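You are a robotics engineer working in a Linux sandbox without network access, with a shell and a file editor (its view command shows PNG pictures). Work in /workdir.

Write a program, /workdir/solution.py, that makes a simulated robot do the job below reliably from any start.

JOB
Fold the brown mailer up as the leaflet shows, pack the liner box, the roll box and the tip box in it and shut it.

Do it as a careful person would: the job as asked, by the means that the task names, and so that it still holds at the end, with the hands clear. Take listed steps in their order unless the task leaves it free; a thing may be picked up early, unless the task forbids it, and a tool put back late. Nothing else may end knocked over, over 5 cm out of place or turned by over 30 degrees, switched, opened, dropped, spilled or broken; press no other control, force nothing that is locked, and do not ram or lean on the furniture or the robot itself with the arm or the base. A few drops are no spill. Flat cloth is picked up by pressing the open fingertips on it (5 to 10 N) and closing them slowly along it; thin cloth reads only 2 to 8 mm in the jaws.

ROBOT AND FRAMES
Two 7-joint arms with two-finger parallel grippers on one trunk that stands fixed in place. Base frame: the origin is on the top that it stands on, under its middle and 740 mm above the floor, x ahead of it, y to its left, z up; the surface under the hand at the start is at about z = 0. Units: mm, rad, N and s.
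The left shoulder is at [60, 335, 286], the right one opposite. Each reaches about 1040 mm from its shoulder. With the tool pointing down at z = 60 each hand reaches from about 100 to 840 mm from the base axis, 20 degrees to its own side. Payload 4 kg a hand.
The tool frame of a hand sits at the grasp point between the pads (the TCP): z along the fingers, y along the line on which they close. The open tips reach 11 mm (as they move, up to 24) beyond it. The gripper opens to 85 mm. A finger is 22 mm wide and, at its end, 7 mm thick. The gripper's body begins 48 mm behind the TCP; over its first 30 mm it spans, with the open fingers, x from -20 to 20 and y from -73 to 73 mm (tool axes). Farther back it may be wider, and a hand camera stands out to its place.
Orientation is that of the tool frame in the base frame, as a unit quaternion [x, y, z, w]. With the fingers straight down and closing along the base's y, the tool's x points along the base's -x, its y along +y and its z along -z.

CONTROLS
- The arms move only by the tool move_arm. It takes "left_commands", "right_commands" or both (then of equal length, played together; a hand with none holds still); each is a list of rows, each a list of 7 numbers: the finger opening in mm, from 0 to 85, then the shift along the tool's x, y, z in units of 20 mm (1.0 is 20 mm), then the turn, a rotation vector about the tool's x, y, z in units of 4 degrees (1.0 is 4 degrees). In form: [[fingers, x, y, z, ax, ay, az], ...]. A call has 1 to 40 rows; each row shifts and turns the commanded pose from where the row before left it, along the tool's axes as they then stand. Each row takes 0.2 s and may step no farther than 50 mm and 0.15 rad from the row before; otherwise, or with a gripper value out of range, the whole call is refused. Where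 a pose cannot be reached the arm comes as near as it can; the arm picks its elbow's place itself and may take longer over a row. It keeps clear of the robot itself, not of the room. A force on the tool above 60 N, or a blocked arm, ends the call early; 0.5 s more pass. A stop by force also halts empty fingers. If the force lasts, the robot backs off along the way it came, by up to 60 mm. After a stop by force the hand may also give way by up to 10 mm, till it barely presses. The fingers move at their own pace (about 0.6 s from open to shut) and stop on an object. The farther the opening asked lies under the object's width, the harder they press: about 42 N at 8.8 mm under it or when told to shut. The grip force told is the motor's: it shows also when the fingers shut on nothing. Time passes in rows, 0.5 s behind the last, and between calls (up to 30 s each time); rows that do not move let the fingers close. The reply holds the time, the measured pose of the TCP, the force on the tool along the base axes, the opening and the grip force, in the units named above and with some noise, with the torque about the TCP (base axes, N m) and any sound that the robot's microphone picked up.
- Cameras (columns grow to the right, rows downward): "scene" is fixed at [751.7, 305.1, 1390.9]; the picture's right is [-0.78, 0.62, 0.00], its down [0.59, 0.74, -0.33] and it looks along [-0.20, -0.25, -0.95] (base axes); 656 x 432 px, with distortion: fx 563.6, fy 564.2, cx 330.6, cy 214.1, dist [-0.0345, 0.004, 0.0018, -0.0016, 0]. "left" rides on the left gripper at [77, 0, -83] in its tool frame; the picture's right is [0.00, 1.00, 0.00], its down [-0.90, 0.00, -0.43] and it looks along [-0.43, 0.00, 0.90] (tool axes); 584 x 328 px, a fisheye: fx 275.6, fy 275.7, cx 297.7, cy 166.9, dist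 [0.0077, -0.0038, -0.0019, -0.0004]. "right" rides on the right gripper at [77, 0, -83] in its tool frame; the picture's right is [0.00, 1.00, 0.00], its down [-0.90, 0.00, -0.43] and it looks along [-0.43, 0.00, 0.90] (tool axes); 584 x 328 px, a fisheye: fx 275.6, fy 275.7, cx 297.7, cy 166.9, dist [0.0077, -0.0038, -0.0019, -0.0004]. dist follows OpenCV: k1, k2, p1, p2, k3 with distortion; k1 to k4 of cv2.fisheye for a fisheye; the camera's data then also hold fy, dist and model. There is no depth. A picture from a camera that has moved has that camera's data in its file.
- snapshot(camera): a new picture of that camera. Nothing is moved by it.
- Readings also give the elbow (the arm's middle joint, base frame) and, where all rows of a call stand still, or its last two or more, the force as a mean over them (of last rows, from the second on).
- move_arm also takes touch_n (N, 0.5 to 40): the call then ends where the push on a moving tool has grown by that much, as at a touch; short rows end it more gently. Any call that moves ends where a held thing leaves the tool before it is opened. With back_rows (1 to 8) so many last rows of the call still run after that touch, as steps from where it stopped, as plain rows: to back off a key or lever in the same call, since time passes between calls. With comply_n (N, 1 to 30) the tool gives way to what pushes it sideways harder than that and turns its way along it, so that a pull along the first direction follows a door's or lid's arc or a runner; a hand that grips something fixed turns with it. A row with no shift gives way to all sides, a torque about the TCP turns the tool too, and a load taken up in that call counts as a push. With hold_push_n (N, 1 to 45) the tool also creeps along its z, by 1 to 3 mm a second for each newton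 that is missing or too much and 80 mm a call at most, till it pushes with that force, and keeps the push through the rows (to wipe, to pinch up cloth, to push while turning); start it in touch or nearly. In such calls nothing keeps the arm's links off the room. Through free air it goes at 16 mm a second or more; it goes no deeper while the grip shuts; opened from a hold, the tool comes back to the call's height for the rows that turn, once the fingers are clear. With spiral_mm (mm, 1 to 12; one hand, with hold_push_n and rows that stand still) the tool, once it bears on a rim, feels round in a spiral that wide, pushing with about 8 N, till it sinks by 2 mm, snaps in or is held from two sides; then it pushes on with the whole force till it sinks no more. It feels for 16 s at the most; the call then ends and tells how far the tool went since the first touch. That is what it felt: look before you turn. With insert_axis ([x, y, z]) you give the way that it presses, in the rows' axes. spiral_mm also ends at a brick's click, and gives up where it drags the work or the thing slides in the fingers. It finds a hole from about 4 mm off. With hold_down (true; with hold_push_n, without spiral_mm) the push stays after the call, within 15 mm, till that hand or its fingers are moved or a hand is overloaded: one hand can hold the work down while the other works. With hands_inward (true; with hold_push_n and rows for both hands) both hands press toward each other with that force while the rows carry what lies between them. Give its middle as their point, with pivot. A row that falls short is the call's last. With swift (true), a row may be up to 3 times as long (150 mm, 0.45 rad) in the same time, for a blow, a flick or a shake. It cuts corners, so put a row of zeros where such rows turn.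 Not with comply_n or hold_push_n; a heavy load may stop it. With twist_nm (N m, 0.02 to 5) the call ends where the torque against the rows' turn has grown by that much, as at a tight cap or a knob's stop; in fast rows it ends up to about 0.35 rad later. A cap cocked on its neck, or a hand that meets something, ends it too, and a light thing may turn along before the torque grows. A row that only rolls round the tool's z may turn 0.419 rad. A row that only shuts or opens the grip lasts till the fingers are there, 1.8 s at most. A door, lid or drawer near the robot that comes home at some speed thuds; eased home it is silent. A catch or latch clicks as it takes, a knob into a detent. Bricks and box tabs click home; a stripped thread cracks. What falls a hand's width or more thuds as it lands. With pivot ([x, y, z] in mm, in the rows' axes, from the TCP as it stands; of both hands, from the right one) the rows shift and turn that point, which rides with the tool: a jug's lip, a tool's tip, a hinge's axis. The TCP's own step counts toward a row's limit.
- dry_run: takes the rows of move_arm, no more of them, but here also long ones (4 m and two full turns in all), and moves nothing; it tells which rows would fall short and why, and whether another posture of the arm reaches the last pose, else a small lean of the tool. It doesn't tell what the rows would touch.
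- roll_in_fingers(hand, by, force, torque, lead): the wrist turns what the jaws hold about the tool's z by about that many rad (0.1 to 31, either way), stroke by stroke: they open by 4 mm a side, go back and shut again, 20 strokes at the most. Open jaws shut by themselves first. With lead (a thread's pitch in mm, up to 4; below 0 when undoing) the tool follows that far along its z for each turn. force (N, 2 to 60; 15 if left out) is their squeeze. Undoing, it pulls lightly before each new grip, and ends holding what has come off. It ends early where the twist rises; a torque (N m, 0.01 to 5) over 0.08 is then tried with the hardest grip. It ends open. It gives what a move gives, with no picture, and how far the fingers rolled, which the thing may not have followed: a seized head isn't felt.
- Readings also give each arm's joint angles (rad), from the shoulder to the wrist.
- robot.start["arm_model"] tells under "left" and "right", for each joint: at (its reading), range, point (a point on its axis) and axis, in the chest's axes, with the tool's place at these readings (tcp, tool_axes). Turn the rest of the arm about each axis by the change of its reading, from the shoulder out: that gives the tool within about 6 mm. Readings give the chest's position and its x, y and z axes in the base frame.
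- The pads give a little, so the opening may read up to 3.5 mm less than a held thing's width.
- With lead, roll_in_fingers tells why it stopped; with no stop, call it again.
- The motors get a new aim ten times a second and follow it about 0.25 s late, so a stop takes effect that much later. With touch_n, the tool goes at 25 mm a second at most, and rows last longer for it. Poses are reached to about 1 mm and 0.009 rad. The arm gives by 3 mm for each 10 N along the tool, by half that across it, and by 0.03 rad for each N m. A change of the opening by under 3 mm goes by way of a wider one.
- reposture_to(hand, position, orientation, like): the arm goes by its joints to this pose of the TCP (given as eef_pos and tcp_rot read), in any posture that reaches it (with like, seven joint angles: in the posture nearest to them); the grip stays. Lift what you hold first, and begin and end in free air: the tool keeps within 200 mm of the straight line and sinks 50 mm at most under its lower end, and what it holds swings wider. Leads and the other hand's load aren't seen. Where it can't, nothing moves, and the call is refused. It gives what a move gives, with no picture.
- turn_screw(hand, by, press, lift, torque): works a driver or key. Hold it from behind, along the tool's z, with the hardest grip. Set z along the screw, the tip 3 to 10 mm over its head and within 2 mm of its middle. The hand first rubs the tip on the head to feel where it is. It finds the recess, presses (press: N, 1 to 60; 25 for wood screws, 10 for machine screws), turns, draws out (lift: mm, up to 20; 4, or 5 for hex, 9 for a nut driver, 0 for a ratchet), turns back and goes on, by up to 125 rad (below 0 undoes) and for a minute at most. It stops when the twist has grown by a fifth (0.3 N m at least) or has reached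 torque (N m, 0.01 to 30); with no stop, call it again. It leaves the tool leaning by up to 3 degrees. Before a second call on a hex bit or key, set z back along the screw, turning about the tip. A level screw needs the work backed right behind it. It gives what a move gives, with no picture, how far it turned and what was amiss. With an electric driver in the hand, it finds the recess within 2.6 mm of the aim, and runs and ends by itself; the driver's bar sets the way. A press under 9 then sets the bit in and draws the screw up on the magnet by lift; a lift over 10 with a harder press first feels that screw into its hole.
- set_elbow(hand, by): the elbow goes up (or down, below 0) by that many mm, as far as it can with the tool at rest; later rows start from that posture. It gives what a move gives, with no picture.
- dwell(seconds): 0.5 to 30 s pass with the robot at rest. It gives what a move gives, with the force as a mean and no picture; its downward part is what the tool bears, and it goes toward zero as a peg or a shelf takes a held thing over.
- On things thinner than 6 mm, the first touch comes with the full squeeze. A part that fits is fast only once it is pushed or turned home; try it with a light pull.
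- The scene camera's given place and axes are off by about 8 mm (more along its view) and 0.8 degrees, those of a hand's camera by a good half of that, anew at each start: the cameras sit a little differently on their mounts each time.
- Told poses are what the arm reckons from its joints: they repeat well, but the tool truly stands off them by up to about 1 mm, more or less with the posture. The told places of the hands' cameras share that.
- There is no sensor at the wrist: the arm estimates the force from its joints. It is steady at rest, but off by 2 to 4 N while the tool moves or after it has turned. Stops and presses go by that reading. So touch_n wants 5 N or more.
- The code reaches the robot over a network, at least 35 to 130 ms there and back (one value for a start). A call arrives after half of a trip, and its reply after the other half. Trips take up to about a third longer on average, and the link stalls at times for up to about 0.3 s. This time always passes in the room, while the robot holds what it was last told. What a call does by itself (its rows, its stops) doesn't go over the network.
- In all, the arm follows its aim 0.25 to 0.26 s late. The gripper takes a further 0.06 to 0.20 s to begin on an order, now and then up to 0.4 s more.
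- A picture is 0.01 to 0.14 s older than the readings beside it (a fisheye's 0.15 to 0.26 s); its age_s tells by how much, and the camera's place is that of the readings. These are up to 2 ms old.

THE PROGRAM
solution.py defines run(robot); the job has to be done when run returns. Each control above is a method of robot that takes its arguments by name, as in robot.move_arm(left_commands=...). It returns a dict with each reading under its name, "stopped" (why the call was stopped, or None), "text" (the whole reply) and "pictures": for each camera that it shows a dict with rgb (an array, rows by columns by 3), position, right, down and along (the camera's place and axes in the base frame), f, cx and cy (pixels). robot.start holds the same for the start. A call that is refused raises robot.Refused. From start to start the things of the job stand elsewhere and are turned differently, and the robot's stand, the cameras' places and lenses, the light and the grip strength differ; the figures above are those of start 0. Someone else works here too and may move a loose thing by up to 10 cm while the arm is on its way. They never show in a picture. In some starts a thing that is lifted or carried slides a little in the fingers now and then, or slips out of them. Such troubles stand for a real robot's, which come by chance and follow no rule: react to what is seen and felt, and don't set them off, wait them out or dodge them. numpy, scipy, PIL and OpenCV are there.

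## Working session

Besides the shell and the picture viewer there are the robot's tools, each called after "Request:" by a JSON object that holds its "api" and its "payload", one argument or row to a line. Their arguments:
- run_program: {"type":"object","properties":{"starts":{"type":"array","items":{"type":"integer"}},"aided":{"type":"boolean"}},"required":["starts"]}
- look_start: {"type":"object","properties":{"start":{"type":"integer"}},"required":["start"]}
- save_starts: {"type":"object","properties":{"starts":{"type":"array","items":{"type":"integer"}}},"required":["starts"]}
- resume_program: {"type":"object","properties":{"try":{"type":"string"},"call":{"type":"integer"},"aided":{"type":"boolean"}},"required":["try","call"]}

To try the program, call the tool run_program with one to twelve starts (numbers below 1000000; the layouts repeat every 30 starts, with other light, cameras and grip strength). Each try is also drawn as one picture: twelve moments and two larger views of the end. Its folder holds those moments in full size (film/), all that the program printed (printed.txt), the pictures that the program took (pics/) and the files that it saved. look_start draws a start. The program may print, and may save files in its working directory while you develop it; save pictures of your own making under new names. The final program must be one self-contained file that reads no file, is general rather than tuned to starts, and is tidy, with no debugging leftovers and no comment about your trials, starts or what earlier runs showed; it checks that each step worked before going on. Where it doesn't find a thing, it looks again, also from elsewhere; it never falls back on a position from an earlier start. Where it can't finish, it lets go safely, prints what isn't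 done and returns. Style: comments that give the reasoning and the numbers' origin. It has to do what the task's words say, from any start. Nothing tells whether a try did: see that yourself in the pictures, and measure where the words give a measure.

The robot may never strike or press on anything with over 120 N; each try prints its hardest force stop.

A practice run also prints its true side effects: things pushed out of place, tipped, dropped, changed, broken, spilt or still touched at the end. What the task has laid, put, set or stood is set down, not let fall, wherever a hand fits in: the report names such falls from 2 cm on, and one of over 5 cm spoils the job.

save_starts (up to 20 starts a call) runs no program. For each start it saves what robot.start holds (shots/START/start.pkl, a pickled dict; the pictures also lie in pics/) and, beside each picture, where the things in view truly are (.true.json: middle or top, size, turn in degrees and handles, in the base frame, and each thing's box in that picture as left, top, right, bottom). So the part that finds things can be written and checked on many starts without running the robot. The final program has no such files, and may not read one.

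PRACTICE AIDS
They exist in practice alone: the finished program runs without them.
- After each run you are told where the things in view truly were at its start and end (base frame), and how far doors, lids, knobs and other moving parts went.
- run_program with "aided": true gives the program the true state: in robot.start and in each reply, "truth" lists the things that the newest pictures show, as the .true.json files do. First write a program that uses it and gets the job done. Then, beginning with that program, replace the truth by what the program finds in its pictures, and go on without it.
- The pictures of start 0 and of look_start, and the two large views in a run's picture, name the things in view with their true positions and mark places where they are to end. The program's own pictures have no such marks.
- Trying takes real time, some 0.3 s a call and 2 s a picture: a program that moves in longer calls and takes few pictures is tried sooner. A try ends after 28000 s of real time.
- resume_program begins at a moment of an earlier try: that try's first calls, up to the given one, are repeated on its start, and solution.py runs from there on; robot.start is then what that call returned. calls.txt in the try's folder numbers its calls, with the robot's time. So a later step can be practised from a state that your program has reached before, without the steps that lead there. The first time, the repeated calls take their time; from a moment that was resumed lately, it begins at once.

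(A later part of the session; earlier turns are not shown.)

```bash
cd /workdir && cat src/7_folds.py
```

```text
# --------------------------------------------------------------- the folds
#
# A crease springs back to about 0.63 of how far it was bent (less 7 degrees),
# and most of that set comes within 10 s.  So a fold that has to stand at 90 is
# bent to about 150 and held there.  A flat panel gives no hold from above: a
# fingertip is pressed against its edge, and friction carries the edge up while
# the other hand keeps the blank from sliding.

SET_TIME = 10


def feel_edge(arms, hand, inward, overhang=.3):
    """From 6 above the table beside a panel, feel for the table and then for the panel's edge.  Gives the tip there.

    Beyond the table's edge the tip goes to height `overhang` instead.
    """
    if arms.feel(hand, 0, 0, -10):
        arms.go(hand, arms.pose(hand).shifted(0, 0, .3))
    else:
        arms.go(hand, arms.pose(hand).shifted(0, 0, overhang - arms.pose(hand).tip[2]))
    if not arms.feel(hand, *(23 * vec(*inward))):
        raise Trouble("felt no card's edge")
    return arms.pose(hand).tip


def hold_base(arms, hand, x, y, R):
    """Press the base on the table with 40 N, which resists some 20 N of sideways push."""
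    arms.travel({hand: tip_over(x, y, 6, R)}, 130)
    arms.press(hand, 40)


def fold_front(bench, attempt):
    """The left hand raises the front wall, beside its thumb notch; the right one leans out of its way."""
    arms = bench.arms
    edge = vec(0, -130, 0)

    def at(angle, radius, tilt=15, off=-1.5):
        """The finger's side at that radius from the crease, the wall standing at that angle."""
        y = edge[1] + WALL - radius * cosd(angle) + off * sind(angle)
        z = edge[2] + HALF_CARD + radius * sind(angle) + off * cosd(angle)
        return tip_at((-30, y, z), lean(0, -tilt, 90), 0, (11, 0, 0))

    arms.travel({'right': tip_over(-10, 12, 6, lean(10, 42, 180)), 'left': at(0, 80, 0).shifted(0, 0, 6)}, 120)
    arms.press('right', 40)
    if bench.mailer.angles['front'] < 20:
        edge = feel_edge(arms, 'left', (0, 1, 0)) + (0, 11, 0)
        # Aimed 11 inside the edge, the arm's give presses on it with some 13 N; the blank creeps a little.
        arms.go('left', *[at(0, 60, 0, -1.2)] * 3, step=3)
        creep = arms.tip('left')[1] + 10 - edge[1]
        arms.go('left', *[at(angle, 60 + angle / 60, 0, -1.2) for angle in range(4, 61, 8)])
        # Let go, the wall rests at about 28 degrees, and the finger gets under it.
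        arms.go('left', at(60, 80, 0), at(40, 90, 8), at(8, 85), step=15)
        edge[1] += creep
    arms.go('left', at(20, 58), *[at(angle, 55) for angle in range(30, 155, 12)], *[at(155, 55)] * 3, step=15)
    arms.wait(SET_TIME)
    arms.go('left', *[at(angle, 55) for angle in range(145, 50, -12)], at(60, 100), step=20)
    arms.let_go('right')
    arms.go('right', arms.pose('right').shifted(0, 20, 55))


def fold_back(bench, attempt):
    """The right hand lifts the lid by the far edge of its wing, bends it up from below, and then gets behind the back wall."""
    arms = bench.arms
    # The wing's far edge, near its crease, and that edge's normal.
    corner, normal = vec(103, 232.7, 0), vec(.316, .949, 0)
    square = upright(heading(normal))

    def at(x, y, z, to_x, to_y):
        return tip_at((x, y, z), lean(to_x, to_y, 90), 0, (-11, 0, 0))

    def under_wing(angle, radius, tilt):
        """Polar about the back wall's crease.  The lean outward lets the tuck flap pass the gripper's links."""
        return at(110, HALF_WIDTH + radius * cosd(angle), HALF_CARD + radius * sind(angle), 27, tilt)

    def on_wall(angle, radius=55, tilt=32):
        return at(45, HALF_WIDTH + radius * cosd(angle) + HALF_CARD * sind(angle),
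                  HALF_CARD + radius * sind(angle) - HALF_CARD * cosd(angle), 10, tilt)

    elevation = bench.mailer.angles['back'] + bench.mailer.angles['lid']
    flat, behind = elevation < 5, at(110, 270, 60, 27, 20)
    start = tip_at(corner + 9 * normal + (0, 0, 6), square, 0, (-11, 0, 0)) if flat else behind.shifted(90, 0, 0)
    arms.travel({'left': tip_over(45, -20, 6, lean(-10, -15, -90)), 'right': start}, 130 if flat else 300)
    arms.press('left', 40)
    if flat:
        # A lid that overhangs the table droops a little.
        edge = feel_edge(arms, 'right', -normal, (-3, .3, -7)[attempt % 3]) - 11 * normal

        def lifting(angle, preload=8):
            arm = turn((1, 0, 0), angle) @ (vec(0, 102.6, -1.2) - preload * normal)
            return tip_at(edge - (0, 102.6, -1.2) + arm, square, 0, (-11, 0, 0))

        arms.go('right', *[lifting(0)] * 3, step=3)
        arms.go('right', *[lifting(angle) for angle in range(4, 53, 6)])
        arms.go('right', lifting(52, -10), at(110, 248, 45, 14, 12), step=15)
    if elevation < 35:
        arc = [under_wing(*place) for place in ((6, 170, 22), (15, 165, 24), (28, 158, 27), (40, 152, 27), (52, 146, 25),
                                                (65, 142, 22), (78, 140, 18), (90, 140, 15), (100, 140, 15))]
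        arms.go('right', at(110, 248, 14, 27, 22), *arc, *arc[-1:] * 8, step=15)
        # Let go, the wall rests at about 35 degrees.  A tip that slid sideways instead would catch in the wing's crease.
        arms.go('right', *arc[7:2:-1], behind, step=25)
    arms.go('right', at(45, 260, 30, 14, 20), at(45, 180, 26, 12, 28), on_wall(24, 62), on_wall(36, 60),
            on_wall(48, 58), on_wall(62), step=15)
    arms.go('right', *map(on_wall, (76, 88, 100, 112, 124, 136, 147, 160, 160, 160)), step=15)
    arms.wait(SET_TIME)
    away = on_wall(75).shifted(0, 90, 30)
    arms.go('right', *map(on_wall, range(150, 70, -12)), away, away.shifted(170, 50, 30), step=20)
    arms.let_go('left')


# An ear's lower edge runs 2 mm over the flat side wall and jams on it if the
# wall it hangs on is tipped.  So the finger pushes low at first, leaning away.
# Per step: the ear's angle, the contact's distance from its crease and height, the hand's lean outward and to +Y.
EAR_STROKES = {
    'back ear': ((0, 50, 20, 31, -7), (25, 50, 23, 28, -7), (50, 47, 28, 22, -9), (80, 44, 30, 15, -9),
                 (110, 42, 30, 12, -7), (135, 42, 30, 10, -7), (155, 42, 30, 10, -10)),
    'front ear': ((0, 48, 12, -9, -13), (25, 48, 15, -3, -13), (50, 46, 24, 4, -10), (80, 42, 28, 10, -3),
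                  (110, 42, 28, 12, 2), (135, 42, 28, 12, 4), (153, 42, 28, 12, 5)),
}


def fold_ears(bench, side):
    """Swing both ears of one side in, while the other hand holds the base."""
    arms, hand = bench.arms, HAND[side]
    hold_base(arms, OTHER[hand], -side * 37, 0, lean(-side, 0, -90))
    for ear, end in (('back ear', 1), ('front ear', -1)):
        if bench.mailer.angles[ear, side] > 70:
            continue
        # At the back the hand comes in under the wing, with its camera outward.
        azimuth = 90 - 90 * side if end > 0 else -90
        x, y, z, to_x, to_y = (146, 112, 22, 32, -10) if end > 0 else (140, -114, 11, -10, -13)
        behind = tip_at((side * x, y, z), lean(side * to_x, to_y, azimuth))
        stroke = []
        for angle, radius, height, to_x, to_y in EAR_STROKES[ear]:
            R = turn((1, 0, 0), end * (89 if angle < 30 else 87)) @ turn((0, 1, 0), -side * angle)
            point = vec(side * 95, end * HALF_WIDTH, HALF_CARD) + R @ (side * radius, end * height, -HALF_CARD)
            stroke.append(tip_against(point, -R[:, 2], lean(side * to_x, to_y, azimuth)))
        arms.travel({hand: behind.shifted(side * 45, 0, 10) if end > 0 else behind}, 110)
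        arms.go(hand, behind, behind.shifted(0, -end * 21, 0), *stroke[:3], step=10)
        arms.go(hand, *stroke[3:], stroke[-1], step=15)
        arms.wait(SET_TIME)
        arms.go(hand, *stroke[5:2:-1], stroke[3].shifted(side * 25, 0, 0), stroke[3].shifted(side * 45, 0, 70), step=25)
    if bench.mailer.angles['inner wall', side] < 14:
        crease_inner_wall(arms, side)
    arms.let_go(OTHER[hand])


def side_finger(side, x, z, tilt, gap=0):
    """The back of the inner fingertip at (x, z), across the middle of a side wall, the hand leaning outward by `tilt`."""
    return tip_at((side * x, -6, z), lean(side * tilt, 0, -90), gap, (0, side * (gap / 2 + 7), 0))


def crease_inner_wall(arms, side):
    """Bend an inner wall up to 60 degrees; it then rests at about 28, with room for a finger under it.

    The side has to lie flat on the table for this, or the crease 7 mm farther in gives way instead.
    """
    hand = HAND[side]
    arms.travel({hand: side_finger(side, 256, 6, 0)}, 110)
    x, _, z = feel_edge(arms, hand, (-side, 0, 0))

    def lifting(angle, radius=66):
        """The crease is 73 inside the felt edge; 7 of preload make some 9 N."""
        return side_finger(side, side * x - 7 - 73 + radius * cosd(angle) + 1.2 * sind(angle),
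                           z + HALF_CARD + radius * sind(angle) - 1.2 * cosd(angle), 0)

    arms.go(hand, *[lifting(0)] * 3, step=3)
    arms.go(hand, *map(lifting, range(4, 69, 8)))
    arms.go(hand, lifting(68, 85), side_finger(side, 240, 90, 0), step=15)


def square_walls(bench, side):
    """Push the lid, with the back wall, and then the front wall upright.

    A side wall only rolls over the ears if these stand at 86 degrees or more.
    Creases keep any angle within some 7 degrees of their rest, and a lid bent
    forward once no longer weighs the back wall down.
    """
    arms, hand = bench.arms, HAND[side]

    def behind_lid(y, z):
        return tip_at((side * 70, y, z), upright(-90), 0, (11, 0, 0))

    def about_foot(angle):
        return behind_lid(HALF_WIDTH + 215 * cosd(angle), 215 * sind(angle))

    def about_rim(angle):
        return behind_lid(56.5 + 150 * cosd(angle) + HALF_CARD * sind(angle), RIM + 150 * sind(angle))

    def before_wall(y, z=50):
        return tip_at((side * 75, y, z), lean(side * 8, -3, -90), 0, (-11, 0, 0))

    arms.travel({hand: about_foot(33).shifted(side * 150, 0, 0)}, 300)
    arms.go(hand, about_foot(33))
    arms.go(hand, *map(about_foot, range(39, 82, 7)), *map(about_rim, (90, 100, 108, 116, 116)), step=15)
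    above = about_rim(65).shifted(0, 0, 70)
    arms.go(hand, *map(about_rim, (100, 85, 65)), above, above.shifted(side * 130, -100, 0))
    arms.travel({hand: before_wall(-100)}, 110)
    arms.go(hand, before_wall(-60), before_wall(-60), before_wall(-80), step=10)
    arms.go(hand, before_wall(-80, 110))
    bench.mailer.angles.update(front=89, back=88, lid=2)


# How a side stands that was rolled in but is not held by its tabs.
SPRUNG_BACK = {'outer wall': 50, 'wall top': 25, 'inner wall': 70}


def fold_side(bench, side):
    """Raise a side wall and roll it in over the ears till its tabs click.  The hand stays pressing on it."""
    arms, hand = bench.arms, HAND[side]

    def at(x, z, tilt, gap=0):
        return side_finger(side, x, z, tilt, gap)

    def pads(outer, inner):
        """The two pads' tips at these (x, z)."""
        span, (x, z) = vec(*outer) - inner, (vec(*outer) + inner) / 2
        return tip_at((side * x, -6, z), lean(-side * heading(span), 0, -90), float(norm(span)))

    def on_outer_wall(angle, radius, tilt=35):
        return at(HALF_LENGTH + radius * cosd(angle), HALF_CARD + radius * sind(angle), tilt)

    def astride(y, z, tilt, gap):
        return tip_at((side * 95, y, z), lean(0, -tilt, -90), gap)

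    # Get under the inner wall and raise the outer wall by it.
    arms.travel({hand: at(260, 30, 12)}, 110)
    arms.go(hand, at(258, 10, 15), at(230, 12, 15), at(215, 24, 20), at(200, 36, 24), at(186, 48, 28),
            on_outer_wall(38, 100, 32), on_outer_wall(50, 100), on_outer_wall(62, 100), on_outer_wall(74, 102),
            on_outer_wall(85, 105), step=15)
    # The inner finger stays on the inner wall while the outer one opens down behind the outer wall ...
    arms.go(hand, *[at(107, 106, 35, gap) for gap in (10, 20, 30, 40, 50, 60, 70, 70, 70)])
    if bench.mailer.angles['outer wall', side] > 20:
        # A side that has sprung back from a roll is out of the inner finger's way: the outer one gathers it, lower down.
        arms.go(hand, *[pads((168, 45), (107, 102))] * 2, pads((135, 52), (77, 106)), step=10)
    else:
        arms.go(hand, at(90, 110, 35, 70), at(72, 110, 35, 70), step=10)
    arms.go(hand, pads((117, 65), (60, 105)), step=10)
    bench.mailer.angles.update({(name, side): angle for name, angle in SPRUNG_BACK.items()})
    # ... and then sweeps the inner wall down against it.
    arms.go(hand, *(pads(outer, inner) for outer, inner in (
        ((112, 58), (53, 92)), ((107, 52), (49, 79)), ((104, 46), (49, 66)), ((102, 42), (53, 55)),
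        ((101, 38), (60, 45)), ((101, 35), (69, 38)), *[((100.5, 33), (78, 33))] * 2)))
    # The wall's top is still aslant.  The hand leans along the wall, loosely so as not to drag it,
    # then pinches the inner wall upright over its slots and presses the top down with its knuckles.
    clicks = arms.clicks
    arms.go(hand, astride(4, 31, 10, 19), *[astride(15, 28, 20, gap) for gap in (19, 15, 11, 7, 7, 7)], astride(19, 18, 20, 7))
    arms.press(hand, 44)
    if arms.clicks < clicks + 2:
        # The arm's give makes 3 mm some 10 N more, still under the robot's limit of 60.
        arms.go(hand, *[arms.pose(hand).shifted(0, 0, -3)] * 6)
        arms.press(hand, 40)
    if arms.clicks == clicks:
        raise Trouble('the side wall did not click')
    latched = {(name, side): 90 for name in (*SPRUNG_BACK, 'front ear', 'back ear')} | {'front': 90, 'back': 90}
    bench.mailer.angles.update(latched)
    bench.mailer.fixed.update(latched)


def hold_wall(arms):
    """The left hand pinches the finished left wall and presses the mailer on the table by it."""
    def astride(z, gap):
        return tip_at((-94.7, -22, z), lean(0, -22, -90), gap)

    arms.travel({'left': astride(85, 28).shifted(0, -10, 0)}, 130)
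    arms.go('left', astride(48, 28), *[astride(48, 3)] * 3, step=15)
    arms.press('left', 20)


def leave_wall(arms, side):
    hand = HAND[side]
    arms.let_go(hand, 30)
    pose = arms.pose(hand)
    arms.go(hand, pose.shifted(*((pose.tip[2] - 125) * pose.R[:, 2])))
    arms.rebase(hand)


# With the walls up, the lid's place is given by its elevation: 0 when shut, 90 upright.

def on_lid(elevation, along):
    """(y, z) in the lid's middle plane, that far from its crease."""
    return vec(HALF_WIDTH, RIM) + along * vec(-cosd(elevation), sind(elevation))


def on_tuck(elevation, fold, along):
    """(y, z) in the tuck flap's middle plane, that far from its crease, with the flap folded by that angle."""
    return on_lid(elevation, LID_LENGTH) + along * vec(-cosd(elevation - fold), sind(elevation - fold))


def tuck_grip(side, elevation, fold, gap, back=0):
    """The fingers over the tuck flap from its free edge, their tips 16 short of its crease."""
    R = lean(0, elevation - fold - 90, 90 - 90 * side)
    y, z = on_tuck(elevation, fold, 16 + back)
    return Pose(vec(side * 32, y - .5, z) - 24 * R[:, 2], R, gap)


def grip_tuck(bench, side):
    """Pinch the tuck flap with the lid leaning back at 103 degrees, which leaves room for the other hand."""
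    arms, hand = bench.arms, HAND[side]
    arms.travel({hand: tuck_grip(side, 103, 0, 85, 70)}, 300)
    arms.go(hand, *[tuck_grip(side, 103, 0, gap) for gap in (85, 60, 40, 20, 8, 0, 0)])
    if arms.gap(hand) < 1.2:
        raise Trouble('missed the tuck flap')


# Per step: the wing's angle and the hand's lean outward and to +Y.
WING_STROKE = ((-25, 22, 22), (0, 22, 22), (20, 22, 18), (45, 22, 10), (70, 22, 2), (95, 22, -4),
               (120, 20, -9), (140, 16, -12), (160, 10, -13))


def fold_wing(bench, side):
    """Fold one wing in.  The lid's crease is the weaker, so the other hand holds the lid and presses the mailer down by it."""
    arms, hand = bench.arms, HAND[side]
    grip_tuck(bench, -side)
    arms.press(OTHER[hand], 16, tuck_grip(-side, 103, 0, 0).R[:, 2])
    outward, inside = vec(side, 0, 0), vec(0, -sind(103), -cosd(103))
    stroke = []
    for angle, to_x, to_y in WING_STROKE:
        normal = outward * sind(angle) - inside * cosd(angle)
        point = vec(side * 87, *on_lid(103, 60)) + 45 * (outward * cosd(angle) + inside * sind(angle))
        stroke.append(tip_against(point + HALF_CARD * normal, normal, lean(side * to_x, to_y, -90)))
    beside = stroke[0].shifted(side * 75, 0, 0)
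    arms.travel({hand: beside.shifted(0, -130, 0)}, 160)
    arms.go(hand, beside, stroke[0])
    arms.go(hand, *stroke[1:4], step=10)
    arms.go(hand, *stroke[4:], stroke[-1], step=12)
    arms.wait(SET_TIME)
    arms.go(hand, *stroke[7:3:-1], stroke[4].shifted(side * 25, 0, 0), stroke[4].shifted(side * 70, -50, 30), step=20)
    arms.let_go(OTHER[hand], 40)
    arms.go(OTHER[hand], tuck_grip(-side, 103, 0, 40, 75))


def fold_tuck(bench, attempt):
    """Bend the tuck flap forward with the right hand, the lid giving way backward; the left holds the side wall."""
    arms = bench.arms
    hold_wall(arms)
    grip_tuck(bench, 1)
    arms.go('right', *[tuck_grip(1, *angles, 0) for angles in
                       ((105, 12), (110, 25), (116, 38), (122, 52), (128, 68), (133, 84), (135, 100), (135, 100))], step=10)
    arms.wait(SET_TIME)
    arms.go('right', *[tuck_grip(1, *angles, 0) for angles in ((130, 85), (118, 70), (104, 58))], step=15)
    arms.go('right', *[tuck_grip(1, 104, 58, gap) for gap in (10, 25, 40)], tuck_grip(1, 104, 58, 40, 70), step=20)
    leave_wall(arms, -1)


def shut_lid(bench, attempt):
    """Bring the lid down between the open fingers: one on the lid, one bending the tuck flap in behind the front wall."""
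    arms = bench.arms

    def outside(elevation):
        return HALF_CARD * vec(sind(elevation), cosd(elevation))

    def pushing(elevation, short, slope, gap):
        """The rear pad on the lid, that far short of the tuck's crease, the pads' line rising toward it at `slope`."""
        pad = on_lid(elevation, LID_LENGTH - short) + outside(elevation)
        return tip_at((25, *(pad - gap / 2 * vec(cosd(slope), sind(slope)))), lean(0, -slope, 0), gap)

    def bending(elevation, fold, short, along):
        """The same, with the front pad on the tuck flap."""
        span = (on_lid(elevation, LID_LENGTH - short) + outside(elevation)
                - on_tuck(elevation, fold, along) - outside(elevation - fold))
        return pushing(elevation, short, heading(span), float(norm(span)))

    # The left hand holds the mailer by the outer edge of its wall's top, out of the lid's way.
    arms.travel({'left': tip_at((-103, -35, 82), lean(-22, -3, 180))}, 130)
    arms.press('left', 25)
    start = pushing(112, 12, -15, 85)
    arms.travel({'right': start.shifted(0, 0, 80)}, 270)
    arms.go('right', start)
    arms.go('right', pushing(100, 16, -15, 85), pushing(85, 20, -15, 85), pushing(70, 20, -15, 85),
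            pushing(55, 18, -22, 85), pushing(46, 15, -25, 80), *[pushing(46, 15, -25, 58)] * 2, step=15)
    # The flap clears the front wall only when bent to 106..113 degrees; at 113 it meets the wings.
    arms.go('right', bending(45, 55, 15, 48), bending(44, 70, 22, 48), bending(42, 85, 32, 48), bending(40, 100, 40, 47),
            *[bending(38, 113, 46, 46)] * 2, step=6)
    arms.go('right', bending(33, 113, 46, 46), bending(28, 112, 46, 43), step=4)
    arms.go('right', bending(24, 106, 46, 34), pushing(21, 46, 5, 60), pushing(14, 45, -8, 70), pushing(7, 40, -10, 70), step=6)
    arms.go('right', pushing(2, 40, -10, 70), pushing(-1, 40, -10, 70), step=3)
    # Only friction holds the lid shut; resting here lets its crease relax.
    arms.wait(SET_TIME)
    arms.go('right', pushing(-1, 40, -10, 70).shifted(0, 0, 40), step=10)
    arms.let_go('left')
```

```bash
cd /workdir && cat src/8_job.py && cat dev.py stub.py mk sm lg ed.py
```

```text
# ------------------------------------------------------------------ the job

def recover(bench):
    """Let go of everything gently: a box is set down where it is, a pinch opened, a push ended last."""
    arms = bench.arms
    for hand in sorted(HANDS, key=lambda hand: hand in arms.pressing):
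        try:
            if hand in arms.held:
                arms.feel(hand, 0, 0, -arms.tip(hand)[2], newtons=5)
                arms.go(hand, *[arms.pose(hand).opened(arms.held.pop(hand) + 8)] * 3)
            elif arms.gap(hand) > 1.2:
                arms.let_go(hand, min(85, arms.gap(hand) + 20))
            elif hand in arms.pressing:
                arms.let_go(hand)
            pose = arms.pose(hand)
            if pose.tip[2] < 280:
                arms.go(hand, pose.shifted(*(-70 * pose.R[:, 2])), step=15)
            arms.rebase(hand)
        except Trouble as trouble:
            print(f'While letting go: {trouble}')


def until(bench, what, step, done, tries=3):
    """Do a step, and again if `done` then finds that it did not work."""
    def guarded(action, *arguments):
        try:
            return action(*arguments)
        except Trouble as trouble:
            print(f'{what}: {trouble}')
            recover(bench)
            return None

    for attempt in range(tries):
        guarded(step, attempt)
        worked = guarded(done)
        if worked or worked is None and done():
            return
    raise GiveUp(f'{what}: no success in {tries} tries')


def fold_until(bench, what, step, folds, least):
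    """Fold till the pictures show the angles in `least`; `folds` is as for Bench.watch."""
    def done():
        bench.watch(folds)
        return all(bench.mailer.angles[name] >= angle for name, angle in least.items())

    until(bench, what, step, done)


def place_blank(bench):
    """Clear the blank's way of boxes, and slide and turn it to the workplace."""
    mailer = bench.mailer
    bench.arms.unwind()
    bench.survey(BOXES, blank=True)
    # The table surely lies under the arms' feet, the blank's base and the boxes, and so between them.
    bench.footholds = [shoulder + 45 * vec(cosd(a), sind(a), 0) for shoulder in SHOULDER.values() for a in range(0, 360, 45)]
    bench.footholds += [vec(-40, 0, 0), *flat_outlines(mailer.frame)[0], *(frame.origin for frame in bench.boxes.values())]

    def in_the_way(direction):
        room = swept_room(slide_path(mailer.frame, direction))
        return [name for name, frame in bench.boxes.items() if np.any(Plan.cover([box_corners(name, frame)[:4]]) & room)]

    direction = min((1, -1), key=lambda d: 70 * len(in_the_way(d)) + d * (WORKPLACE.yaw - mailer.frame.yaw) % 360)

    def step(attempt):
        bench.locate(BOXES)
        path = slide_path(mailer.frame, direction)
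        if not in_the_way(direction):
            return slide_blank(bench, path)
        for name in in_the_way(direction):
            park(bench, name, cv2.dilate(swept_room(path), disc(2)))

    def done():
        views = bench.watch()
        seen = {name: bench.agreed_box(name, views) for name in BOXES}
        bench.boxes.update({name: frame for name, frame in seen.items() if frame})
        return norm(mailer.frame.origin - WORKPLACE.origin) < 15 and abs(wrap(mailer.frame.yaw - WORKPLACE.yaw)) < 4

    until(bench, 'Turning the blank', step, done, tries=9)


def raise_front(bench):
    ears = {('front ear', side): (-20, -40, 8) for side in HAND}
    fold_until(bench, 'Front wall', lambda attempt: fold_front(bench, attempt), {'front': (86, 0, 104), **ears}, {'front': 68})


def raise_back(bench):
    folds = {'back': (78, 0, 96), 'lid': (-28, -48, 40), **{('back ear', side): (-16, -40, 8) for side in HAND}}
    fold_until(bench, 'Back wall', lambda attempt: fold_back(bench, attempt), folds, {'back': 62})


def swing_ears(bench):
    for side in HAND:
        ears, wall = [('back ear', side), ('front ear', side)], ('inner wall', side)
        fold_until(bench, 'Ears', lambda attempt: fold_ears(bench, side),
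                   {**dict.fromkeys(ears, (87, -32, 96)), wall: (26, 0, 48)}, {**dict.fromkeys(ears, 70), wall: 14})


def roll_sides(bench):
    """The left wall, held by the base; then the right one, held by the left wall, as the hands would meet inside."""
    arms, mailer = bench.arms, bench.mailer

    def loose_sides():
        return [side for side in HAND if ('outer wall', side) not in mailer.fixed]

    def step(attempt):
        if -1 in loose_sides():
            hold_base(arms, 'right', 37, -3, lean(1, -17, -90))
            square_walls(bench, -1)
            fold_side(bench, -1)
            arms.let_go('right')
        else:
            hold_wall(arms)
        fold_side(bench, 1)
        for side in HAND:
            leave_wall(arms, side)

    def done():
        folds = {(name, side): (mailer.angles[name, side], 0, angle + 16)
                 for side in loose_sides() for name, angle in SPRUNG_BACK.items()}
        bench.watch({'lid': (mailer.angles['lid'], -32, 24), **folds})
        return not loose_sides()

    until(bench, 'Side walls', step, done, tries=4)


def pack_boxes(bench):
    arms, mailer = bench.arms, bench.mailer
    for name, (_, _, z, *_) in PLACES.items():
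        def inside(view):
            places = [mailer.frame.into(frame.origin) for _, frame in find_box(name, view, mailer.mounts[view.camera], z)]
            return any(abs(x) < 72 and abs(y) < 40 for x, y, _ in places)

        def done():
            hand = min(HANDS, key=lambda hand: norm(arms.aim[hand].p - mailer.frame.origin))
            views = bench.watch(hands=(hand,))
            return any(map(inside, views)) or inside(*bench.look_from(*LOOKOUTS[2], (hand,)))

        until(bench, f'Packing the {name}', lambda attempt: pack(bench, name), done, tries=5)
    bench.watch()


def fold_wings(bench):
    for side in HAND:
        fold_until(bench, 'Wings', lambda attempt: fold_wing(bench, side),
                   {('wing', side): (94, -8, 104), 'lid': (-8, -32, 24)}, {('wing', side): 80})


def bend_tuck(bench):
    fold_until(bench, 'Tuck flap', lambda attempt: fold_tuck(bench, attempt),
               {'tuck': (58, 0, 80), 'lid': (-10, -32, 24)}, {'tuck': 35})


def close_lid(bench):
    fold_until(bench, 'Lid', lambda attempt: shut_lid(bench, attempt),
               {'lid': (90, 0, 90), 'tuck': (90, 42, 106)}, {'lid': 85})


STEPS = (('turn the blank', place_blank), ('raise the front wall', raise_front), ('raise the back wall', raise_back),
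         ('fold the ears in', swing_ears), ('roll the side walls in', roll_sides), ('pack the boxes', pack_boxes),
         ('fold the wings', fold_wings), ('fold the tuck flap', bend_tuck), ('shut the lid', close_lid))


def run(robot):
    bench = Bench(robot)
    for number, (_, step) in enumerate(STEPS):
        try:
            step(bench)
        except (GiveUp, Trouble) as reason:
            recover(bench)
            print(f'Stopped: {reason}.  Not done: ' + ', '.join(name for name, _ in STEPS[number:]) + '.')
            return
    print('The mailer is folded, packed and shut.')

# ================= dev tail
import time as _t, pickle as _pk, glob as _gl, traceback as _tb, sys as _sy
np.set_printoptions(precision=1,suppress=True,linewidth=200)
_log=open('log.txt','w'); _T={}; _Q={}; _A={}; _N=[0]; _B=[None]; _t0=_t.time()
def log(*a):
    _log.write(' '.join(str(x) for x in a)+'\n'); _log.flush()
print=log
def _short(n):
    w=n.replace('brown mailer','').split(); return ''.join(x[0] for x in w).upper() if len(w)>1 else w[0]
_KEY={'FW':'front','BW':'back','lid':'lid','TF':'tuck',**{c+k:(n,s) for c,s in(('R',1),('L',-1)) for k,n in(('FE','front ear'),('BE','back ear'),('LW','wing'),('OW','outer wall'),('WT','wall top'),('IW','inner wall'))}}
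def _truth(reply):
    o=''
    for t in reply.get('truth',[]):
        _T[t['name']]=t
        if 'now' in t:
            k=_short(t['name'])
            if abs(_A.get(k,0)-t['now'])>=1.5: o+=f"{k} {t['now']:.0f} "; _A[k]=t['now']
    return o
def _merr(f):
    if 'brown mailer' not in _T or f is None: return ''
    m=_T['brown mailer']; d=f.into(vec(*m['centre'])); return f"M[{d[0]:.0f} {d[1]:.0f} y{wrap(m['yaw']-f.yaw):.0f}"+(f" t{m['tilt']}]" if m['tilt'] else ']')
_call=Arms.call
def call(s,control,**k):
    try: r=_call(s,control,**k)
    except Trouble as e: log('REFUSED',e); raise
    _N[0]+=1; o=f'#{_N[0]}'; ch=_truth(r)
    fr=_sy._getframe(1)
    while fr.f_code.co_name in('play','move','go','feel','travel','face','swing','press','wait','view','let_go'): fr=fr.f_back
    if control=='move_arm':
        for h in HANDS:
            if h+'_commands' in k or h in s.pressing and fr.f_code.co_name=='fold_side':
                o+=f" {h[0].upper()}{np.round(s.tip(h)).astype(int)} F{np.round(vec(*r[h+'_contact_force'])@s.frame.R).astype(int)}"+(f' g{s.gap(h):.0f}' if .6<s.gap(h)<84 else '')
    if control!='snapshot':
        for h in HANDS:
            if h+'_commands' in k or k.get('hand')==h:
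                q=vec(*r[h+'_joint angles']); g=np.array(s.robot.start['arm_model'][h]['range']); near=np.flatnonzero((q<g[:,0]+.12)|(q>g[:,1]-.12))
                P=s.measured(h,0); w=P.p-WRIST*P.R[:,2]-SHOULDER[h]; e=vec(*r[h+'_elbow'])-SHOULDER[h]; w/=norm(w); e-=w*(e@w); up=vec(0,0,1)-w*w[2]; up/=norm(up)
                sw=np.degrees(np.arctan2(e@np.cross(w,up)*(1 if h=='right' else -1),e@up))
                if len(near) or not -12<sw<48: o+=f" !{h[0]} sw{sw:.0f}"+''.join(f' q{i+1}={q[i]:.2f}' for i in near)
    ex=[l for l in r['text'].split('\n') if not l.startswith(('t:','left_','right_','chest','hardest','stops so','left joints','right joints')) and 'as much as was asked' not in l and control!='snapshot']
    if control not in('snapshot','reposture_to') or ch or ex or len(o)>6: log(o,fr.f_code.co_name if control!='dwell' else 'dwell','|',_merr(_B[0].mailer.frame),ch,'TEXT '+' '.join(ex)[:200] if ex else '')
    return r
Arms.call=call
_can=Arms.can_reach
def can_reach(s,p):
    real=s.robot
    class R:
        Refused=real.Refused
        def dry_run(_,**k):
            r=real.dry_run(**k); _N[0]+=1
            if 'every row is in reach' not in r['text']: log('   DRY',r['text'][:260].replace('\n',' '))
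            return r
    s.robot=R()
    try: return _can(s,p)
    finally: s.robot=real
Arms.can_reach=can_reach
_fit=Mailer.fit
def fit(s,views,free=(),*a,**k):
    q=_fit(s,views,free,*a,**k); inv={v:k for k,v in _KEY.items()}
    log(f'FIT {q:.2f} at {s.frame.origin[:2]} {wrap(s.frame.yaw):.1f} true-est',_merr(s.frame),' '.join(f"{inv[n]} {s.angles[n]:.0f}"+(f"/{_A.get(inv[n],0):.0f}" if _T else '') for n in free))
    _pk.dump((s.frame.origin,s.frame.yaw,s.angles,s.mounts,free,dict(_A),_T.get('brown mailer'),[(v.camera,v.picture) for v in views]),open(f'fit{_N[0]:03d}.pkl','wb'))
    return q
Mailer.fit=fit
def _wrapbox(f):
    def g(bench,name,*a):
        r=f(bench,name,*a); b=bench.boxes.get(name,BASE); t=_T.get(name)
        log(f.__name__,name,r,b.origin[:2],f'{b.yaw:.0f}',*(['err',b.origin[:2]-t['centre'][:2],f"{wrap(b.yaw-t['yaw'],180):.0f}"] if t and f.__name__!='pack' else [bench.mailer.frame.into(vec(*t['centre'])),t['yaw'],t['tilt']] if t else []))
        return r
    return g
hover_over=_wrapbox(hover_over); park=_wrapbox(park); pack=_wrapbox(pack)
def _state(b):
    m,a=b.mailer,b.arms; F=lambda f:(f.origin[0],f.origin[1],f.yaw)
    return dict(n=_N[0],frame=F(m.frame),angles=m.angles,fixed=m.fixed,mounts=m.mounts,boxes={k:F(f) for k,f in b.boxes.items()},aim={h:tuple(p) for h,p in a.aim.items()},foot=b.footholds,A=_A)
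def dev(robot,first=0,last=99,src=None,state=None):
    b=Bench(robot); _B[0]=b; _truth(robot.start)
    if src:
        S=_pk.load(open(_gl.glob(f'/workdir/runs/{src}/state{state or first}.pkl')[0],'rb')); m=b.mailer
        m.frame=Frame(*S['frame']); m.angles,m.fixed,m.mounts=S['angles'],S['fixed'],S['mounts']; b.boxes={k:Frame(*f) for k,f in S['boxes'].items()}
        b.arms.aim={h:Pose(*p) for h,p in S['aim'].items()}; b.arms.frame=m.frame; b.footholds=S['foot']; _N[0]=S['n']; _A.update(S['A'])
    for i,(name,step) in enumerate(STEPS):
        if not first<=i<=last: continue
        log(f'=== {i} {name} after call {_N[0]} wall {_t.time()-_t0:.0f}')
        try: step(b)
        except Exception as e:
            log('ABORT',repr(e),'' if isinstance(e,(GiveUp,Trouble)) else _tb.format_exc()[-900:]); return
        _pk.dump(_state(b),open(f'state{i+1}.pkl','wb'))
    log(f'END call {_N[0]} wall {_t.time()-_t0:.0f}',{k:round(v) for k,v in _A.items()})
def run(robot): dev(robot)
#!/bin/bash
cd /workdir
if [ -n "$1" ]; then cat src/*.py dev.py $1 > solution.py; else cat src/*.py > solution.py; fi
python -c "import ast;ast.parse(open('/workdir/solution.py').read())"
#!/bin/bash
# sm [prefix]: only the notable lines of a run's logs
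cd /workdir
./lg $1 | grep -E "^#####|^===|^END|ABORT|REFUSED|TEXT|DRY|^[A-Z][a-z]+[ a-zA-Z]*: |^While|^pack |FIT 0\.[0-7]|Traceback|Error" | cut -c1-${2:-210}
#!/bin/bash
# lg [prefix] : logs of the last run (all starts)
cd /workdir/runs
p=${1:-$(ls | tail -1 | cut -c1-3)}
for d in $p*; do echo "##### $d"; cat $d/log.txt | sed -E 's/ +/ /g; s/\[ /[/g; s/ \]/]/g' | grep -v '^| *$'; done
def sub(f,a,b):
    import glob
    f=glob.glob(f'src/{f}_*.py')[0] if isinstance(f,int) else f
    s=open(f).read(); assert s.count(a)==1,(f,s.count(a),a); open(f,'w').write(s.replace(a,b))
def cut(f,a,b,new):
    import glob
    f=glob.glob(f'src/{f}_*.py')[0] if isinstance(f,int) else f
    s=open(f).read(); i=s.index(a); j=s.index(b,i+1) if b else len(s); open(f,'w').write(s[:i]+new+s[j:])
```

```bash
cd /workdir && cat src/1_geometry.py src/2_model.py src/5_look.py
```

```text
"""Fold the brown mailer, pack the three small boxes in it and shut it.

The blank is first slid round until its lid points away from the robot, so
that each hand has one side of it to itself.  The folds then follow the
leaflet: front and back wall, ears, side walls, (packing,) wings and tuck
flap, lid.  The hand cameras locate the mailer and check it after every step.

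Lengths are mm and angles degrees.  The mailer's frame has its origin on the
table under the middle of the base panel, X along the base's length and Y
toward the lid.  `side` is +1 for the +X side, which the right hand serves,
and -1 for the other.
"""
import itertools
import re
from typing import NamedTuple

import cv2
import numpy as np
from scipy.optimize import least_squares
from scipy.spatial.transform import Rotation

HANDS = ('left', 'right')
HAND = {1: 'right', -1: 'left'}
OTHER = {'left': 'right', 'right': 'left'}
SHOULDER = {'left': np.array([60., 335., 286.]), 'right': np.array([60., -335., 286.])}


class Trouble(Exception):
    """A step went wrong in a way that looking again and repeating it may mend."""


class GiveUp(Exception):
    """The job cannot be finished."""


# ------------------------------------------------------------------ geometry

def vec(*numbers):
    return np.array(numbers, float)


def sind(angle):
    return np.sin(np.radians(angle))


def cosd(angle):
    return np.cos(np.radians(angle))


def heading(v):
    return np.degrees(np.arctan2(v[1], v[0]))


def wrap(angle, period=360):
    return (angle + period / 2) % period - period / 2


def norm(v):
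    return np.linalg.norm(v, axis=-1)


def turn(axis, angle):
    """Rotation matrix about a unit axis."""
    return Rotation.from_rotvec(vec(*axis) * np.radians(angle)).as_matrix()


class Pose(NamedTuple):
    """The TCP's place, the tool's axes (as columns) and the finger opening."""
    p: np.ndarray
    R: np.ndarray
    gap: float

    def shifted(self, *by):
        return Pose(self.p + vec(*by), self.R, self.gap)

    def raised(self, z):
        return self.shifted(0, 0, max(0, z - self.p[2]))

    def opened(self, gap):
        return Pose(self.p, self.R, gap)

    @property
    def tip(self):
        return self.p + self.R[:, 2] * tip_length(self.gap)


class Frame:
    """A place on the table with a heading."""

    def __init__(self, x=0., y=0., yaw=0.):
        self.origin, self.yaw, self.R = vec(x, y, 0), yaw, turn((0, 0, 1), yaw)

    def out(self, thing):
        """Points or a pose, from this frame into the base frame."""
        if isinstance(thing, Pose):
            return Pose(self.out(thing.p), self.R @ thing.R, thing.gap)
        return np.asarray(thing) @ self.R.T + self.origin

    def into(self, thing):
        """Points or a pose, from the base frame into this one."""
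        if isinstance(thing, Pose):
            return Pose(self.into(thing.p), self.R.T @ thing.R, thing.gap)
        return (np.asarray(thing) - self.origin) @ self.R

    def moved(self, dx, dy, dyaw=0.):
        return Frame(self.origin[0] + dx, self.origin[1] + dy, self.yaw + dyaw)


BASE = Frame()


def tip_length(gap):
    """How far the fingertips reach beyond the TCP: they swing forward as they shut."""
    return float(np.interp(gap, (0, 10, 20, 30, 40, 50, 60, 70, 80, 85),
                           (24.2, 24.1, 23.6, 22.8, 21.7, 20.1, 18.1, 15.6, 12.5, 10.8)))


def tilted(rotvec, azimuth):
    """Tool axes: fingers down, camera toward `azimuth`, then tipped by `rotvec`."""
    c, s = cosd(azimuth), sind(azimuth)
    return Rotation.from_rotvec(rotvec).as_matrix() @ np.array([[c, s, 0], [s, -c, 0], [0, 0, -1]])


def tipping(up):
    """The rotation vector that takes the vertical into the direction `up`."""
    axis = np.cross((0, 0, 1), up)
    return axis / max(norm(axis), 1e-9) * np.arctan2(norm(axis), up[2])


def lean(to_x, to_y, azimuth):
    """Tool axes of a hand whose body leans by these angles toward +x and +y."""
    return tilted(tipping(vec(np.tan(np.radians(to_x)), np.tan(np.radians(to_y)), 1)), azimuth)


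def upright(azimuth):
    return lean(0, 0, azimuth)


def tip_at(point, R, gap=0, offset=(0, 0, 0)):
    """The pose that puts the fingertips' middle, plus `offset` in tool axes, at `point`."""
    return Pose(vec(*point) - R @ (vec(0, 0, tip_length(gap)) + offset), R, gap)


# The shut fingers end in a block of 22 x 14 that widens to 24 within 5 mm.
TIP_CORNERS = np.array([(x, y, z) for x in (-11, 11) for y, z in ((7, 0), (-7, 0), (12, -5), (-12, -5))], float)


def tip_against(point, normal, R):
    """The pose in which the shut fingertips just touch the plane through `point`, on its `normal` side."""
    return tip_at(point - normal * (TIP_CORNERS @ R.T @ normal).min(), R)


def tip_over(x, y, z, R):
    """The pose with the shut fingertips over (x, y) and their lowest corner at height z."""
    return tip_against(vec(x, y, z), vec(0, 0, 1), R)


# -------------------------------------------------------------- the things

# Length and width of the small boxes; all are BOX_HEIGHT high.
BOXES = {'roll box': (85, 44), 'tip box': (75, 46), 'liner box': (110, 40)}
BOX_HEIGHT = 16

# The blank's measures, taken from top views of it.  The card is 3 thick and
# its creases act as hinges in its middle plane.
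HALF_CARD = 1.5
HALF_LENGTH, HALF_WIDTH = 98.3, 59
WALL = 71
RIM = WALL + HALF_CARD
LID_LENGTH = 114.5


class Panel(NamedTuple):
    """A stiff part of the blank: the panel it hangs on, its crease and its outline when flat."""
    parent: object
    crease: tuple
    axis: tuple
    outline: list


def rectangle(x0, x1, y0, y1):
    return [(x0, y0), (x1, y0), (x1, y1), (x0, y1)]


def make_panels():
    panels = {
        'base': Panel(None, (0, 0), (1, 0), rectangle(-98.3, 98.3, -59, 59)),
        'front': Panel('base', (0, -59), (-1, 0), rectangle(-96.5, 96.5, -130, -59)),
        'back': Panel('base', (0, 59), (1, 0), rectangle(-96.5, 96.5, 59, 130)),
        'lid': Panel('back', (0, 130), (1, 0), rectangle(-87, 87, 130, 244.5)),
        'tuck': Panel('lid', (0, 244.5), (1, 0), [(-83, 244.5), (83, 244.5), (83, 292), (77, 303), (66, 309),
                                                 (-66, 309), (-77, 303), (-83, 292)]),
    }
    ear = [(95, 62.6), (150, 62.6), (150, 112), (125, 126), (95, 129)]
    for side in HAND:
        for name, parent, crease, outline in (
                ('front ear', 'front', 95, [(x, -y) for x, y in ear]),
                ('back ear', 'back', 95, ear),
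                ('wing', 'lid', 87, [(87, 133), (100, 135), (125, 150), (150, 182), (150, 217), (87, 238)]),
                ('outer wall', 'base', 98.3, rectangle(98.3, 169.3, -60, 60)),
                ('wall top', ('outer wall', side), 169.3, rectangle(169.3, 176, -57, 57)),
                ('inner wall', ('wall top', side), 176, [(176, -57), (246.5, -53), (246.5, 53), (176, 57)])):
            panels[name, side] = Panel(parent, (side * crease, 0), (0, -side), [(side * x, y) for x, y in outline])
    return panels


def outline_points(outline, spacing):
    corners = np.array(outline, float)
    return np.vstack([np.linspace(a, b, int(np.ceil(norm(b - a) / spacing)), endpoint=False)
                      for a, b in zip(corners, np.roll(corners, -1, axis=0))])


PANELS = make_panels()
EDGES = {name: outline_points(panel.outline, 7) for name, panel in PANELS.items()}
EDGE_OWNER = np.repeat(np.arange(len(EDGES)), [len(points) for points in EDGES.values()])
EDGE_STARTS = np.flatnonzero(np.diff(EDGE_OWNER)) + 1


def folded_edges(frame, angles):
    """Points round every panel in the base frame, on its lower and on its upper face: (2, n, 3)."""
    placed, faces = {None: (np.eye(3), np.zeros(3))}, []
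    for name, panel in PANELS.items():
        R, shift = placed[panel.parent]
        if angles.get(name):
            fold, crease = turn((*panel.axis, 0), angles[name]), vec(*panel.crease, HALF_CARD)
            R, shift = R @ fold, R @ (crease - fold @ crease) + shift
        placed[name] = R, shift
        lower = EDGES[name] @ R[:, :2].T + shift
        faces.append(np.stack([lower, lower + 2 * HALF_CARD * R[:, 2]]))
    return frame.out(np.concatenate(faces, axis=1))


def box_corners(name, frame, margin=(0, 0)):
    """The eight corners of a small box, whose frame lies under its middle; the first four are its foot."""
    x, y = vec(*BOXES[name]) / 2 + margin
    return frame.out([(*corner, z) for z in (0, BOX_HEIGHT) for corner in rectangle(-x, x, -y, y)])


class Plan:
    """A raster over the table top, for top views and for finding free room."""
    CELL, X0, Y0, SHAPE = 5, -200, -850, (250, 300)

    @classmethod
    def cells(cls, points):
        return (np.asarray(points)[..., 1::-1] - (cls.Y0, cls.X0)) / cls.CELL

    @classmethod
    def points(cls):
        x, y = np.indices(cls.SHAPE) * cls.CELL
        return np.stack([x + cls.X0, y + cls.Y0, 0 * x], axis=-1).astype(float)

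    @classmethod
    def cover(cls, outlines):
        covered = np.zeros(cls.SHAPE, np.uint8)
        for outline in outlines:
            cv2.fillPoly(covered, [np.round(cls.cells(outline)).astype(np.int32)], 1)
        return covered

    @classmethod
    def stamp(cls, outlines, radius):
        """Outlines that lie round the origin, as a kernel for filtering a raster."""
        row, column = -cls.X0 // cls.CELL + radius, -cls.Y0 // cls.CELL
        covered = cls.cover([np.asarray(outline) + (radius * cls.CELL, 0, 0) for outline in outlines])
        return covered[row - radius:row + radius + 1, column - radius:column + radius + 1]


def flat_outlines(frame):
    return [frame.out([(x, y, 0) for x, y in panel.outline]) for panel in PANELS.values()]


def disc(radius):
    return cv2.getStructuringElement(cv2.MORPH_ELLIPSE, (2 * radius + 1, 2 * radius + 1))


# ------------------------------------------------------- looking and sliding

# Here both arms reach every fold, and the base stays on the shallowest table.
WORKPLACE = Frame(335, 0, -90)
# Middle of the smallest circle round the blank: turned about it, the blank sweeps the least room.
PIVOT = vec(0, 52, 0)
# Pairs of opposite inside corners of the outline, each with the way out of it.
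# Two shut fingertips that stand in such a pair cage the blank.
CAGES = (((124, 134.5, 1, 0), (-124, 134.5, -1, 0)),
         ((161.5, -68.5, .7, -.7), (-161.5, 68.5, -.7, .7)),
         ((161.5, 68.5, .7, .7), (-161.5, -68.5, -.7, -.7)))
# Where fingertips stand on the table beside the blank to lift its walls.
FINGER_ROOM = (rectangle(240, 280, -30, 20), rectangle(-280, -240, -30, 20), rectangle(-50, -10, -160, -125))
# Middle of the two hands (x, y) and their cameras' azimuth.  The first three
# cover the table and show each camera the blank from opposite sides.
LOOKOUTS = ((325, 0, 180), (480, 0, 0), (260, 0, 0), (450, -200, 150), (330, 150, 30), (300, -250, 30))


class Bench:
    """Knows where the mailer and the boxes are, and looks for them."""

    def __init__(self, robot):
        self.arms, self.mailer = Arms(robot), Mailer()
        self.boxes = {}
        self.footholds = []

    def look_from(self, x, y, azimuth, hands=HANDS):
        """Pictures from 400 above the table; the tips clear the upright lid (251) and the leaflet (265)."""
        arms = self.arms
        arms.frame = BASE
        azimuths = {hand: attitude(arms.aim[hand].R, hand)[1] for hand in hands}
        # A leaning hand straightens as it rises, or its wrist would be overbent.
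        arms.move({hand: [arms.aim[hand]._replace(R=upright(azimuths[hand])).raised(314)] for hand in hands})
        places = {hand: vec(x, y - side * 140, 290) for side, hand in HAND.items() if hand in hands}
        arms.move(arms.route({hand: tip_at(place, upright(within_wrist(hand, place, azimuths[hand])))
                              for hand, place in places.items()}, 314))
        for hand in hands:
            arms.swing(hand, azimuth if hand == 'right' else -azimuth)
        return [arms.view(hand) for hand in hands]

    def survey(self, names, blank=False):
        """Find these boxes, and the flat blank if asked, looking from more and more places."""
        views = []
        for number, lookout in enumerate(LOOKOUTS):
            views += self.look_from(*lookout)
            if number < 2:
                continue
            if blank:
                self.mailer.frame = find_blank(views)
                if self.mailer.frame is None or self.mailer.fit(views, calibrate=True) < .7:
                    continue
            found = {name: self.agreed_box(name, views) for name in names}
            if None not in found.values():
                self.boxes.update(found)
                return
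            if number == 2:
                views.append(self.arms.view('scene'))
        raise GiveUp('could not find all of: ' + ', '.join(['the mailer'] * blank + list(names)))

    def locate(self, names):
        missing = [name for name in names if name not in self.boxes]
        if missing:
            self.survey(missing)

    def agreed_box(self, name, views):
        """The box's frame, if two views agree on it: the leaflet's drawings and things on the floor shift between views."""
        seen = [(misfit, frame, i) for i, view in enumerate(views)
                for misfit, frame in find_box(name, view, self.mailer.mounts[view.camera])]
        for misfit, frame, i in sorted(seen, key=lambda candidate: candidate[0]):
            if misfit < 6 and any(j != i and other_misfit < 12 and norm(other.origin - frame.origin) < 20
                                  for other_misfit, other, j in seen):
                return frame
        return None

    def watch(self, folds=None, hands=HANDS):
        """Locate the mailer and measure its folds.

        `folds` gives, for those just worked on, the angle that is expected and
        the range to try.  Leaves the working frame on the mailer.
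        """
        mailer, folds = self.mailer, folds or {}
        mailer.angles.update({name: angles[0] for name, angles in folds.items()})
        before = mailer.frame, dict(mailer.angles)
        free = [name for name in PANELS if name in folds or mailer.angles[name] and name not in mailer.fixed]
        views = []
        for lookout in LOOKOUTS[:2]:
            views += self.look_from(*lookout, hands)
            for anew in (False, True):
                mailer.frame, mailer.angles = before[0], dict(before[1])
                if anew:
                    mailer.search(views)
                    if not any(mailer.angles.values()):
                        mailer.frame = find_blank(views) or mailer.frame
                for name in [*folds] * 2:
                    mailer.scan(views, name, *folds[name][1:])
                if mailer.fit(views, free) > .6:
                    self.arms.frame = mailer.frame
                    return views
        raise GiveUp('the mailer is not where it was, or not in the shape that it should have')


def slide_path(frame, direction):
    """Frames that take the blank to the workplace: straight to the turning place, then round in that direction."""
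    angle = wrap(WORKPLACE.yaw - frame.yaw)
    if abs(angle) > 60:
        angle = direction * (direction * angle % 360)
    start, end = frame.out(PIVOT), WORKPLACE.out(PIVOT)
    steps = [(point, frame.yaw) for point in np.linspace(start, end, 2 + int(norm(end - start) / 16))]
    steps += [(end, yaw) for yaw in frame.yaw + np.linspace(0, angle, 2 + int(abs(angle) / 5))[1:]]
    return [Frame(*(point - turn((0, 0, 1), yaw) @ PIVOT)[:2], yaw) for point, yaw in steps]


def swept_room(path):
    """The table that the blank and the fingertips need on that path, with 15 to spare except where it sets out."""
    outlines = [outline for frame in path[min(2, len(path) - 1):] for outline in flat_outlines(frame)]
    outlines += [WORKPLACE.out([(x, y, 0) for x, y in room]) for room in FINGER_ROOM]
    return cv2.dilate(Plan.cover(outlines), disc(3)) | Plan.cover(flat_outlines(path[0]) + flat_outlines(path[1]))


def cage_pose(hand, frame, corner, flip, out=0, z=-1.8):
    """A fingertip in that corner of the blank, or `out` mm out of it, and the hand's lean.

    It is aimed 1.8 below the table top, since it climbs onto the card unless it
    bears on the table a little.  The camera points inward unless flipped.
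    """
    x, y, out_x, out_y = corner
    point = frame.out((x + out * out_x, y + out * out_y, z))
    pose, angle = reaching(hand, point, frame.yaw + 180 * ((x > 0) != flip))
    return tip_over(*point, pose.R), angle


def cage_strokes(path, boxes):
    """Ways to cage the blank as (frames of the path that it serves for, {hand: (corner, flip)}), best first."""
    strokes = []
    for rank, corners in enumerate(CAGES):
        for pair, flips in itertools.product((corners, corners[::-1]), itertools.product((False, True), repeat=2)):
            grips, count, worst = dict(zip(HANDS, zip(pair, flips))), 0, 0
            tips = [cage_pose(hand, path[0], *grips[hand], out=18)[0].tip for hand in HANDS]
            if any(np.all(np.abs(frame.into(tip)[:2]) < vec(*BOXES[name]) / 2 + 18)
                   for tip in tips for name, frame in boxes.items()):
                continue
            for frame in path:
                poses, leans = zip(*(cage_pose(hand, frame, *grips[hand]) for hand in HANDS))
                crossed = poses[0].p[1] < poses[1].p[1] - 25
                if crossed or max(leans) > 9 or any(wrist_turn(pose, hand) > 160 or norm(pose.p[:2]) < 140
                                                    for hand, pose in zip(HANDS, poses)):
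                    break
                count, worst = count + 1, max(worst, *leans)
            if count > 1:
                # Beyond the table's edge, 435 ahead at the least, the card may sag and pass under a fingertip.
                ahead = max(cage_pose(hand, path[count - 1], *grips[hand])[0].p[0] for hand in HANDS)
                doubt = 12 * (ahead > 425 and count < 12)
                merit = count + 20 * (count == len(path)) - worst - 6 * (rank > 0) - 2 * sum(flips) - doubt
                strokes.append((merit, path[:count], grips))
    return [stroke[1:] for stroke in sorted(strokes, key=lambda stroke: -stroke[0])]


def slide_blank(bench, path):
    """One stroke along the path, as far as one cage serves."""
    arms = bench.arms
    arms.frame = BASE
    for frames, grips in cage_strokes(path, bench.boxes):
        def poses(frame, *places):
            return {hand: [cage_pose(hand, frame, *grips[hand], out, z)[0] for out, z in places] for hand in HANDS}

        start = {hand: path[0] for hand, path in poses(frames[0], (18, 10)).items()}
        stroke = {hand: [cage_pose(hand, frame, *grips[hand])[0] for frame in frames] for hand in HANDS}
        arms.face(start, 200)
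        if arms.can_reach({hand: way + stroke[hand][::4] for hand, way in arms.route(start, 200).items()}):
            break
    else:
        raise GiveUp('the blank lies where the hands cannot cage it')
    arms.travel(start, 200)
    arms.move(poses(frames[0], (18, .3), (0, .3), (0, -1.8)), step=8)
    arms.move(stroke)
    bench.mailer.frame = frames[-1]
    arms.move(poses(frames[-1], (2, .3), (10, .3), (10, 40)), step=15)
```

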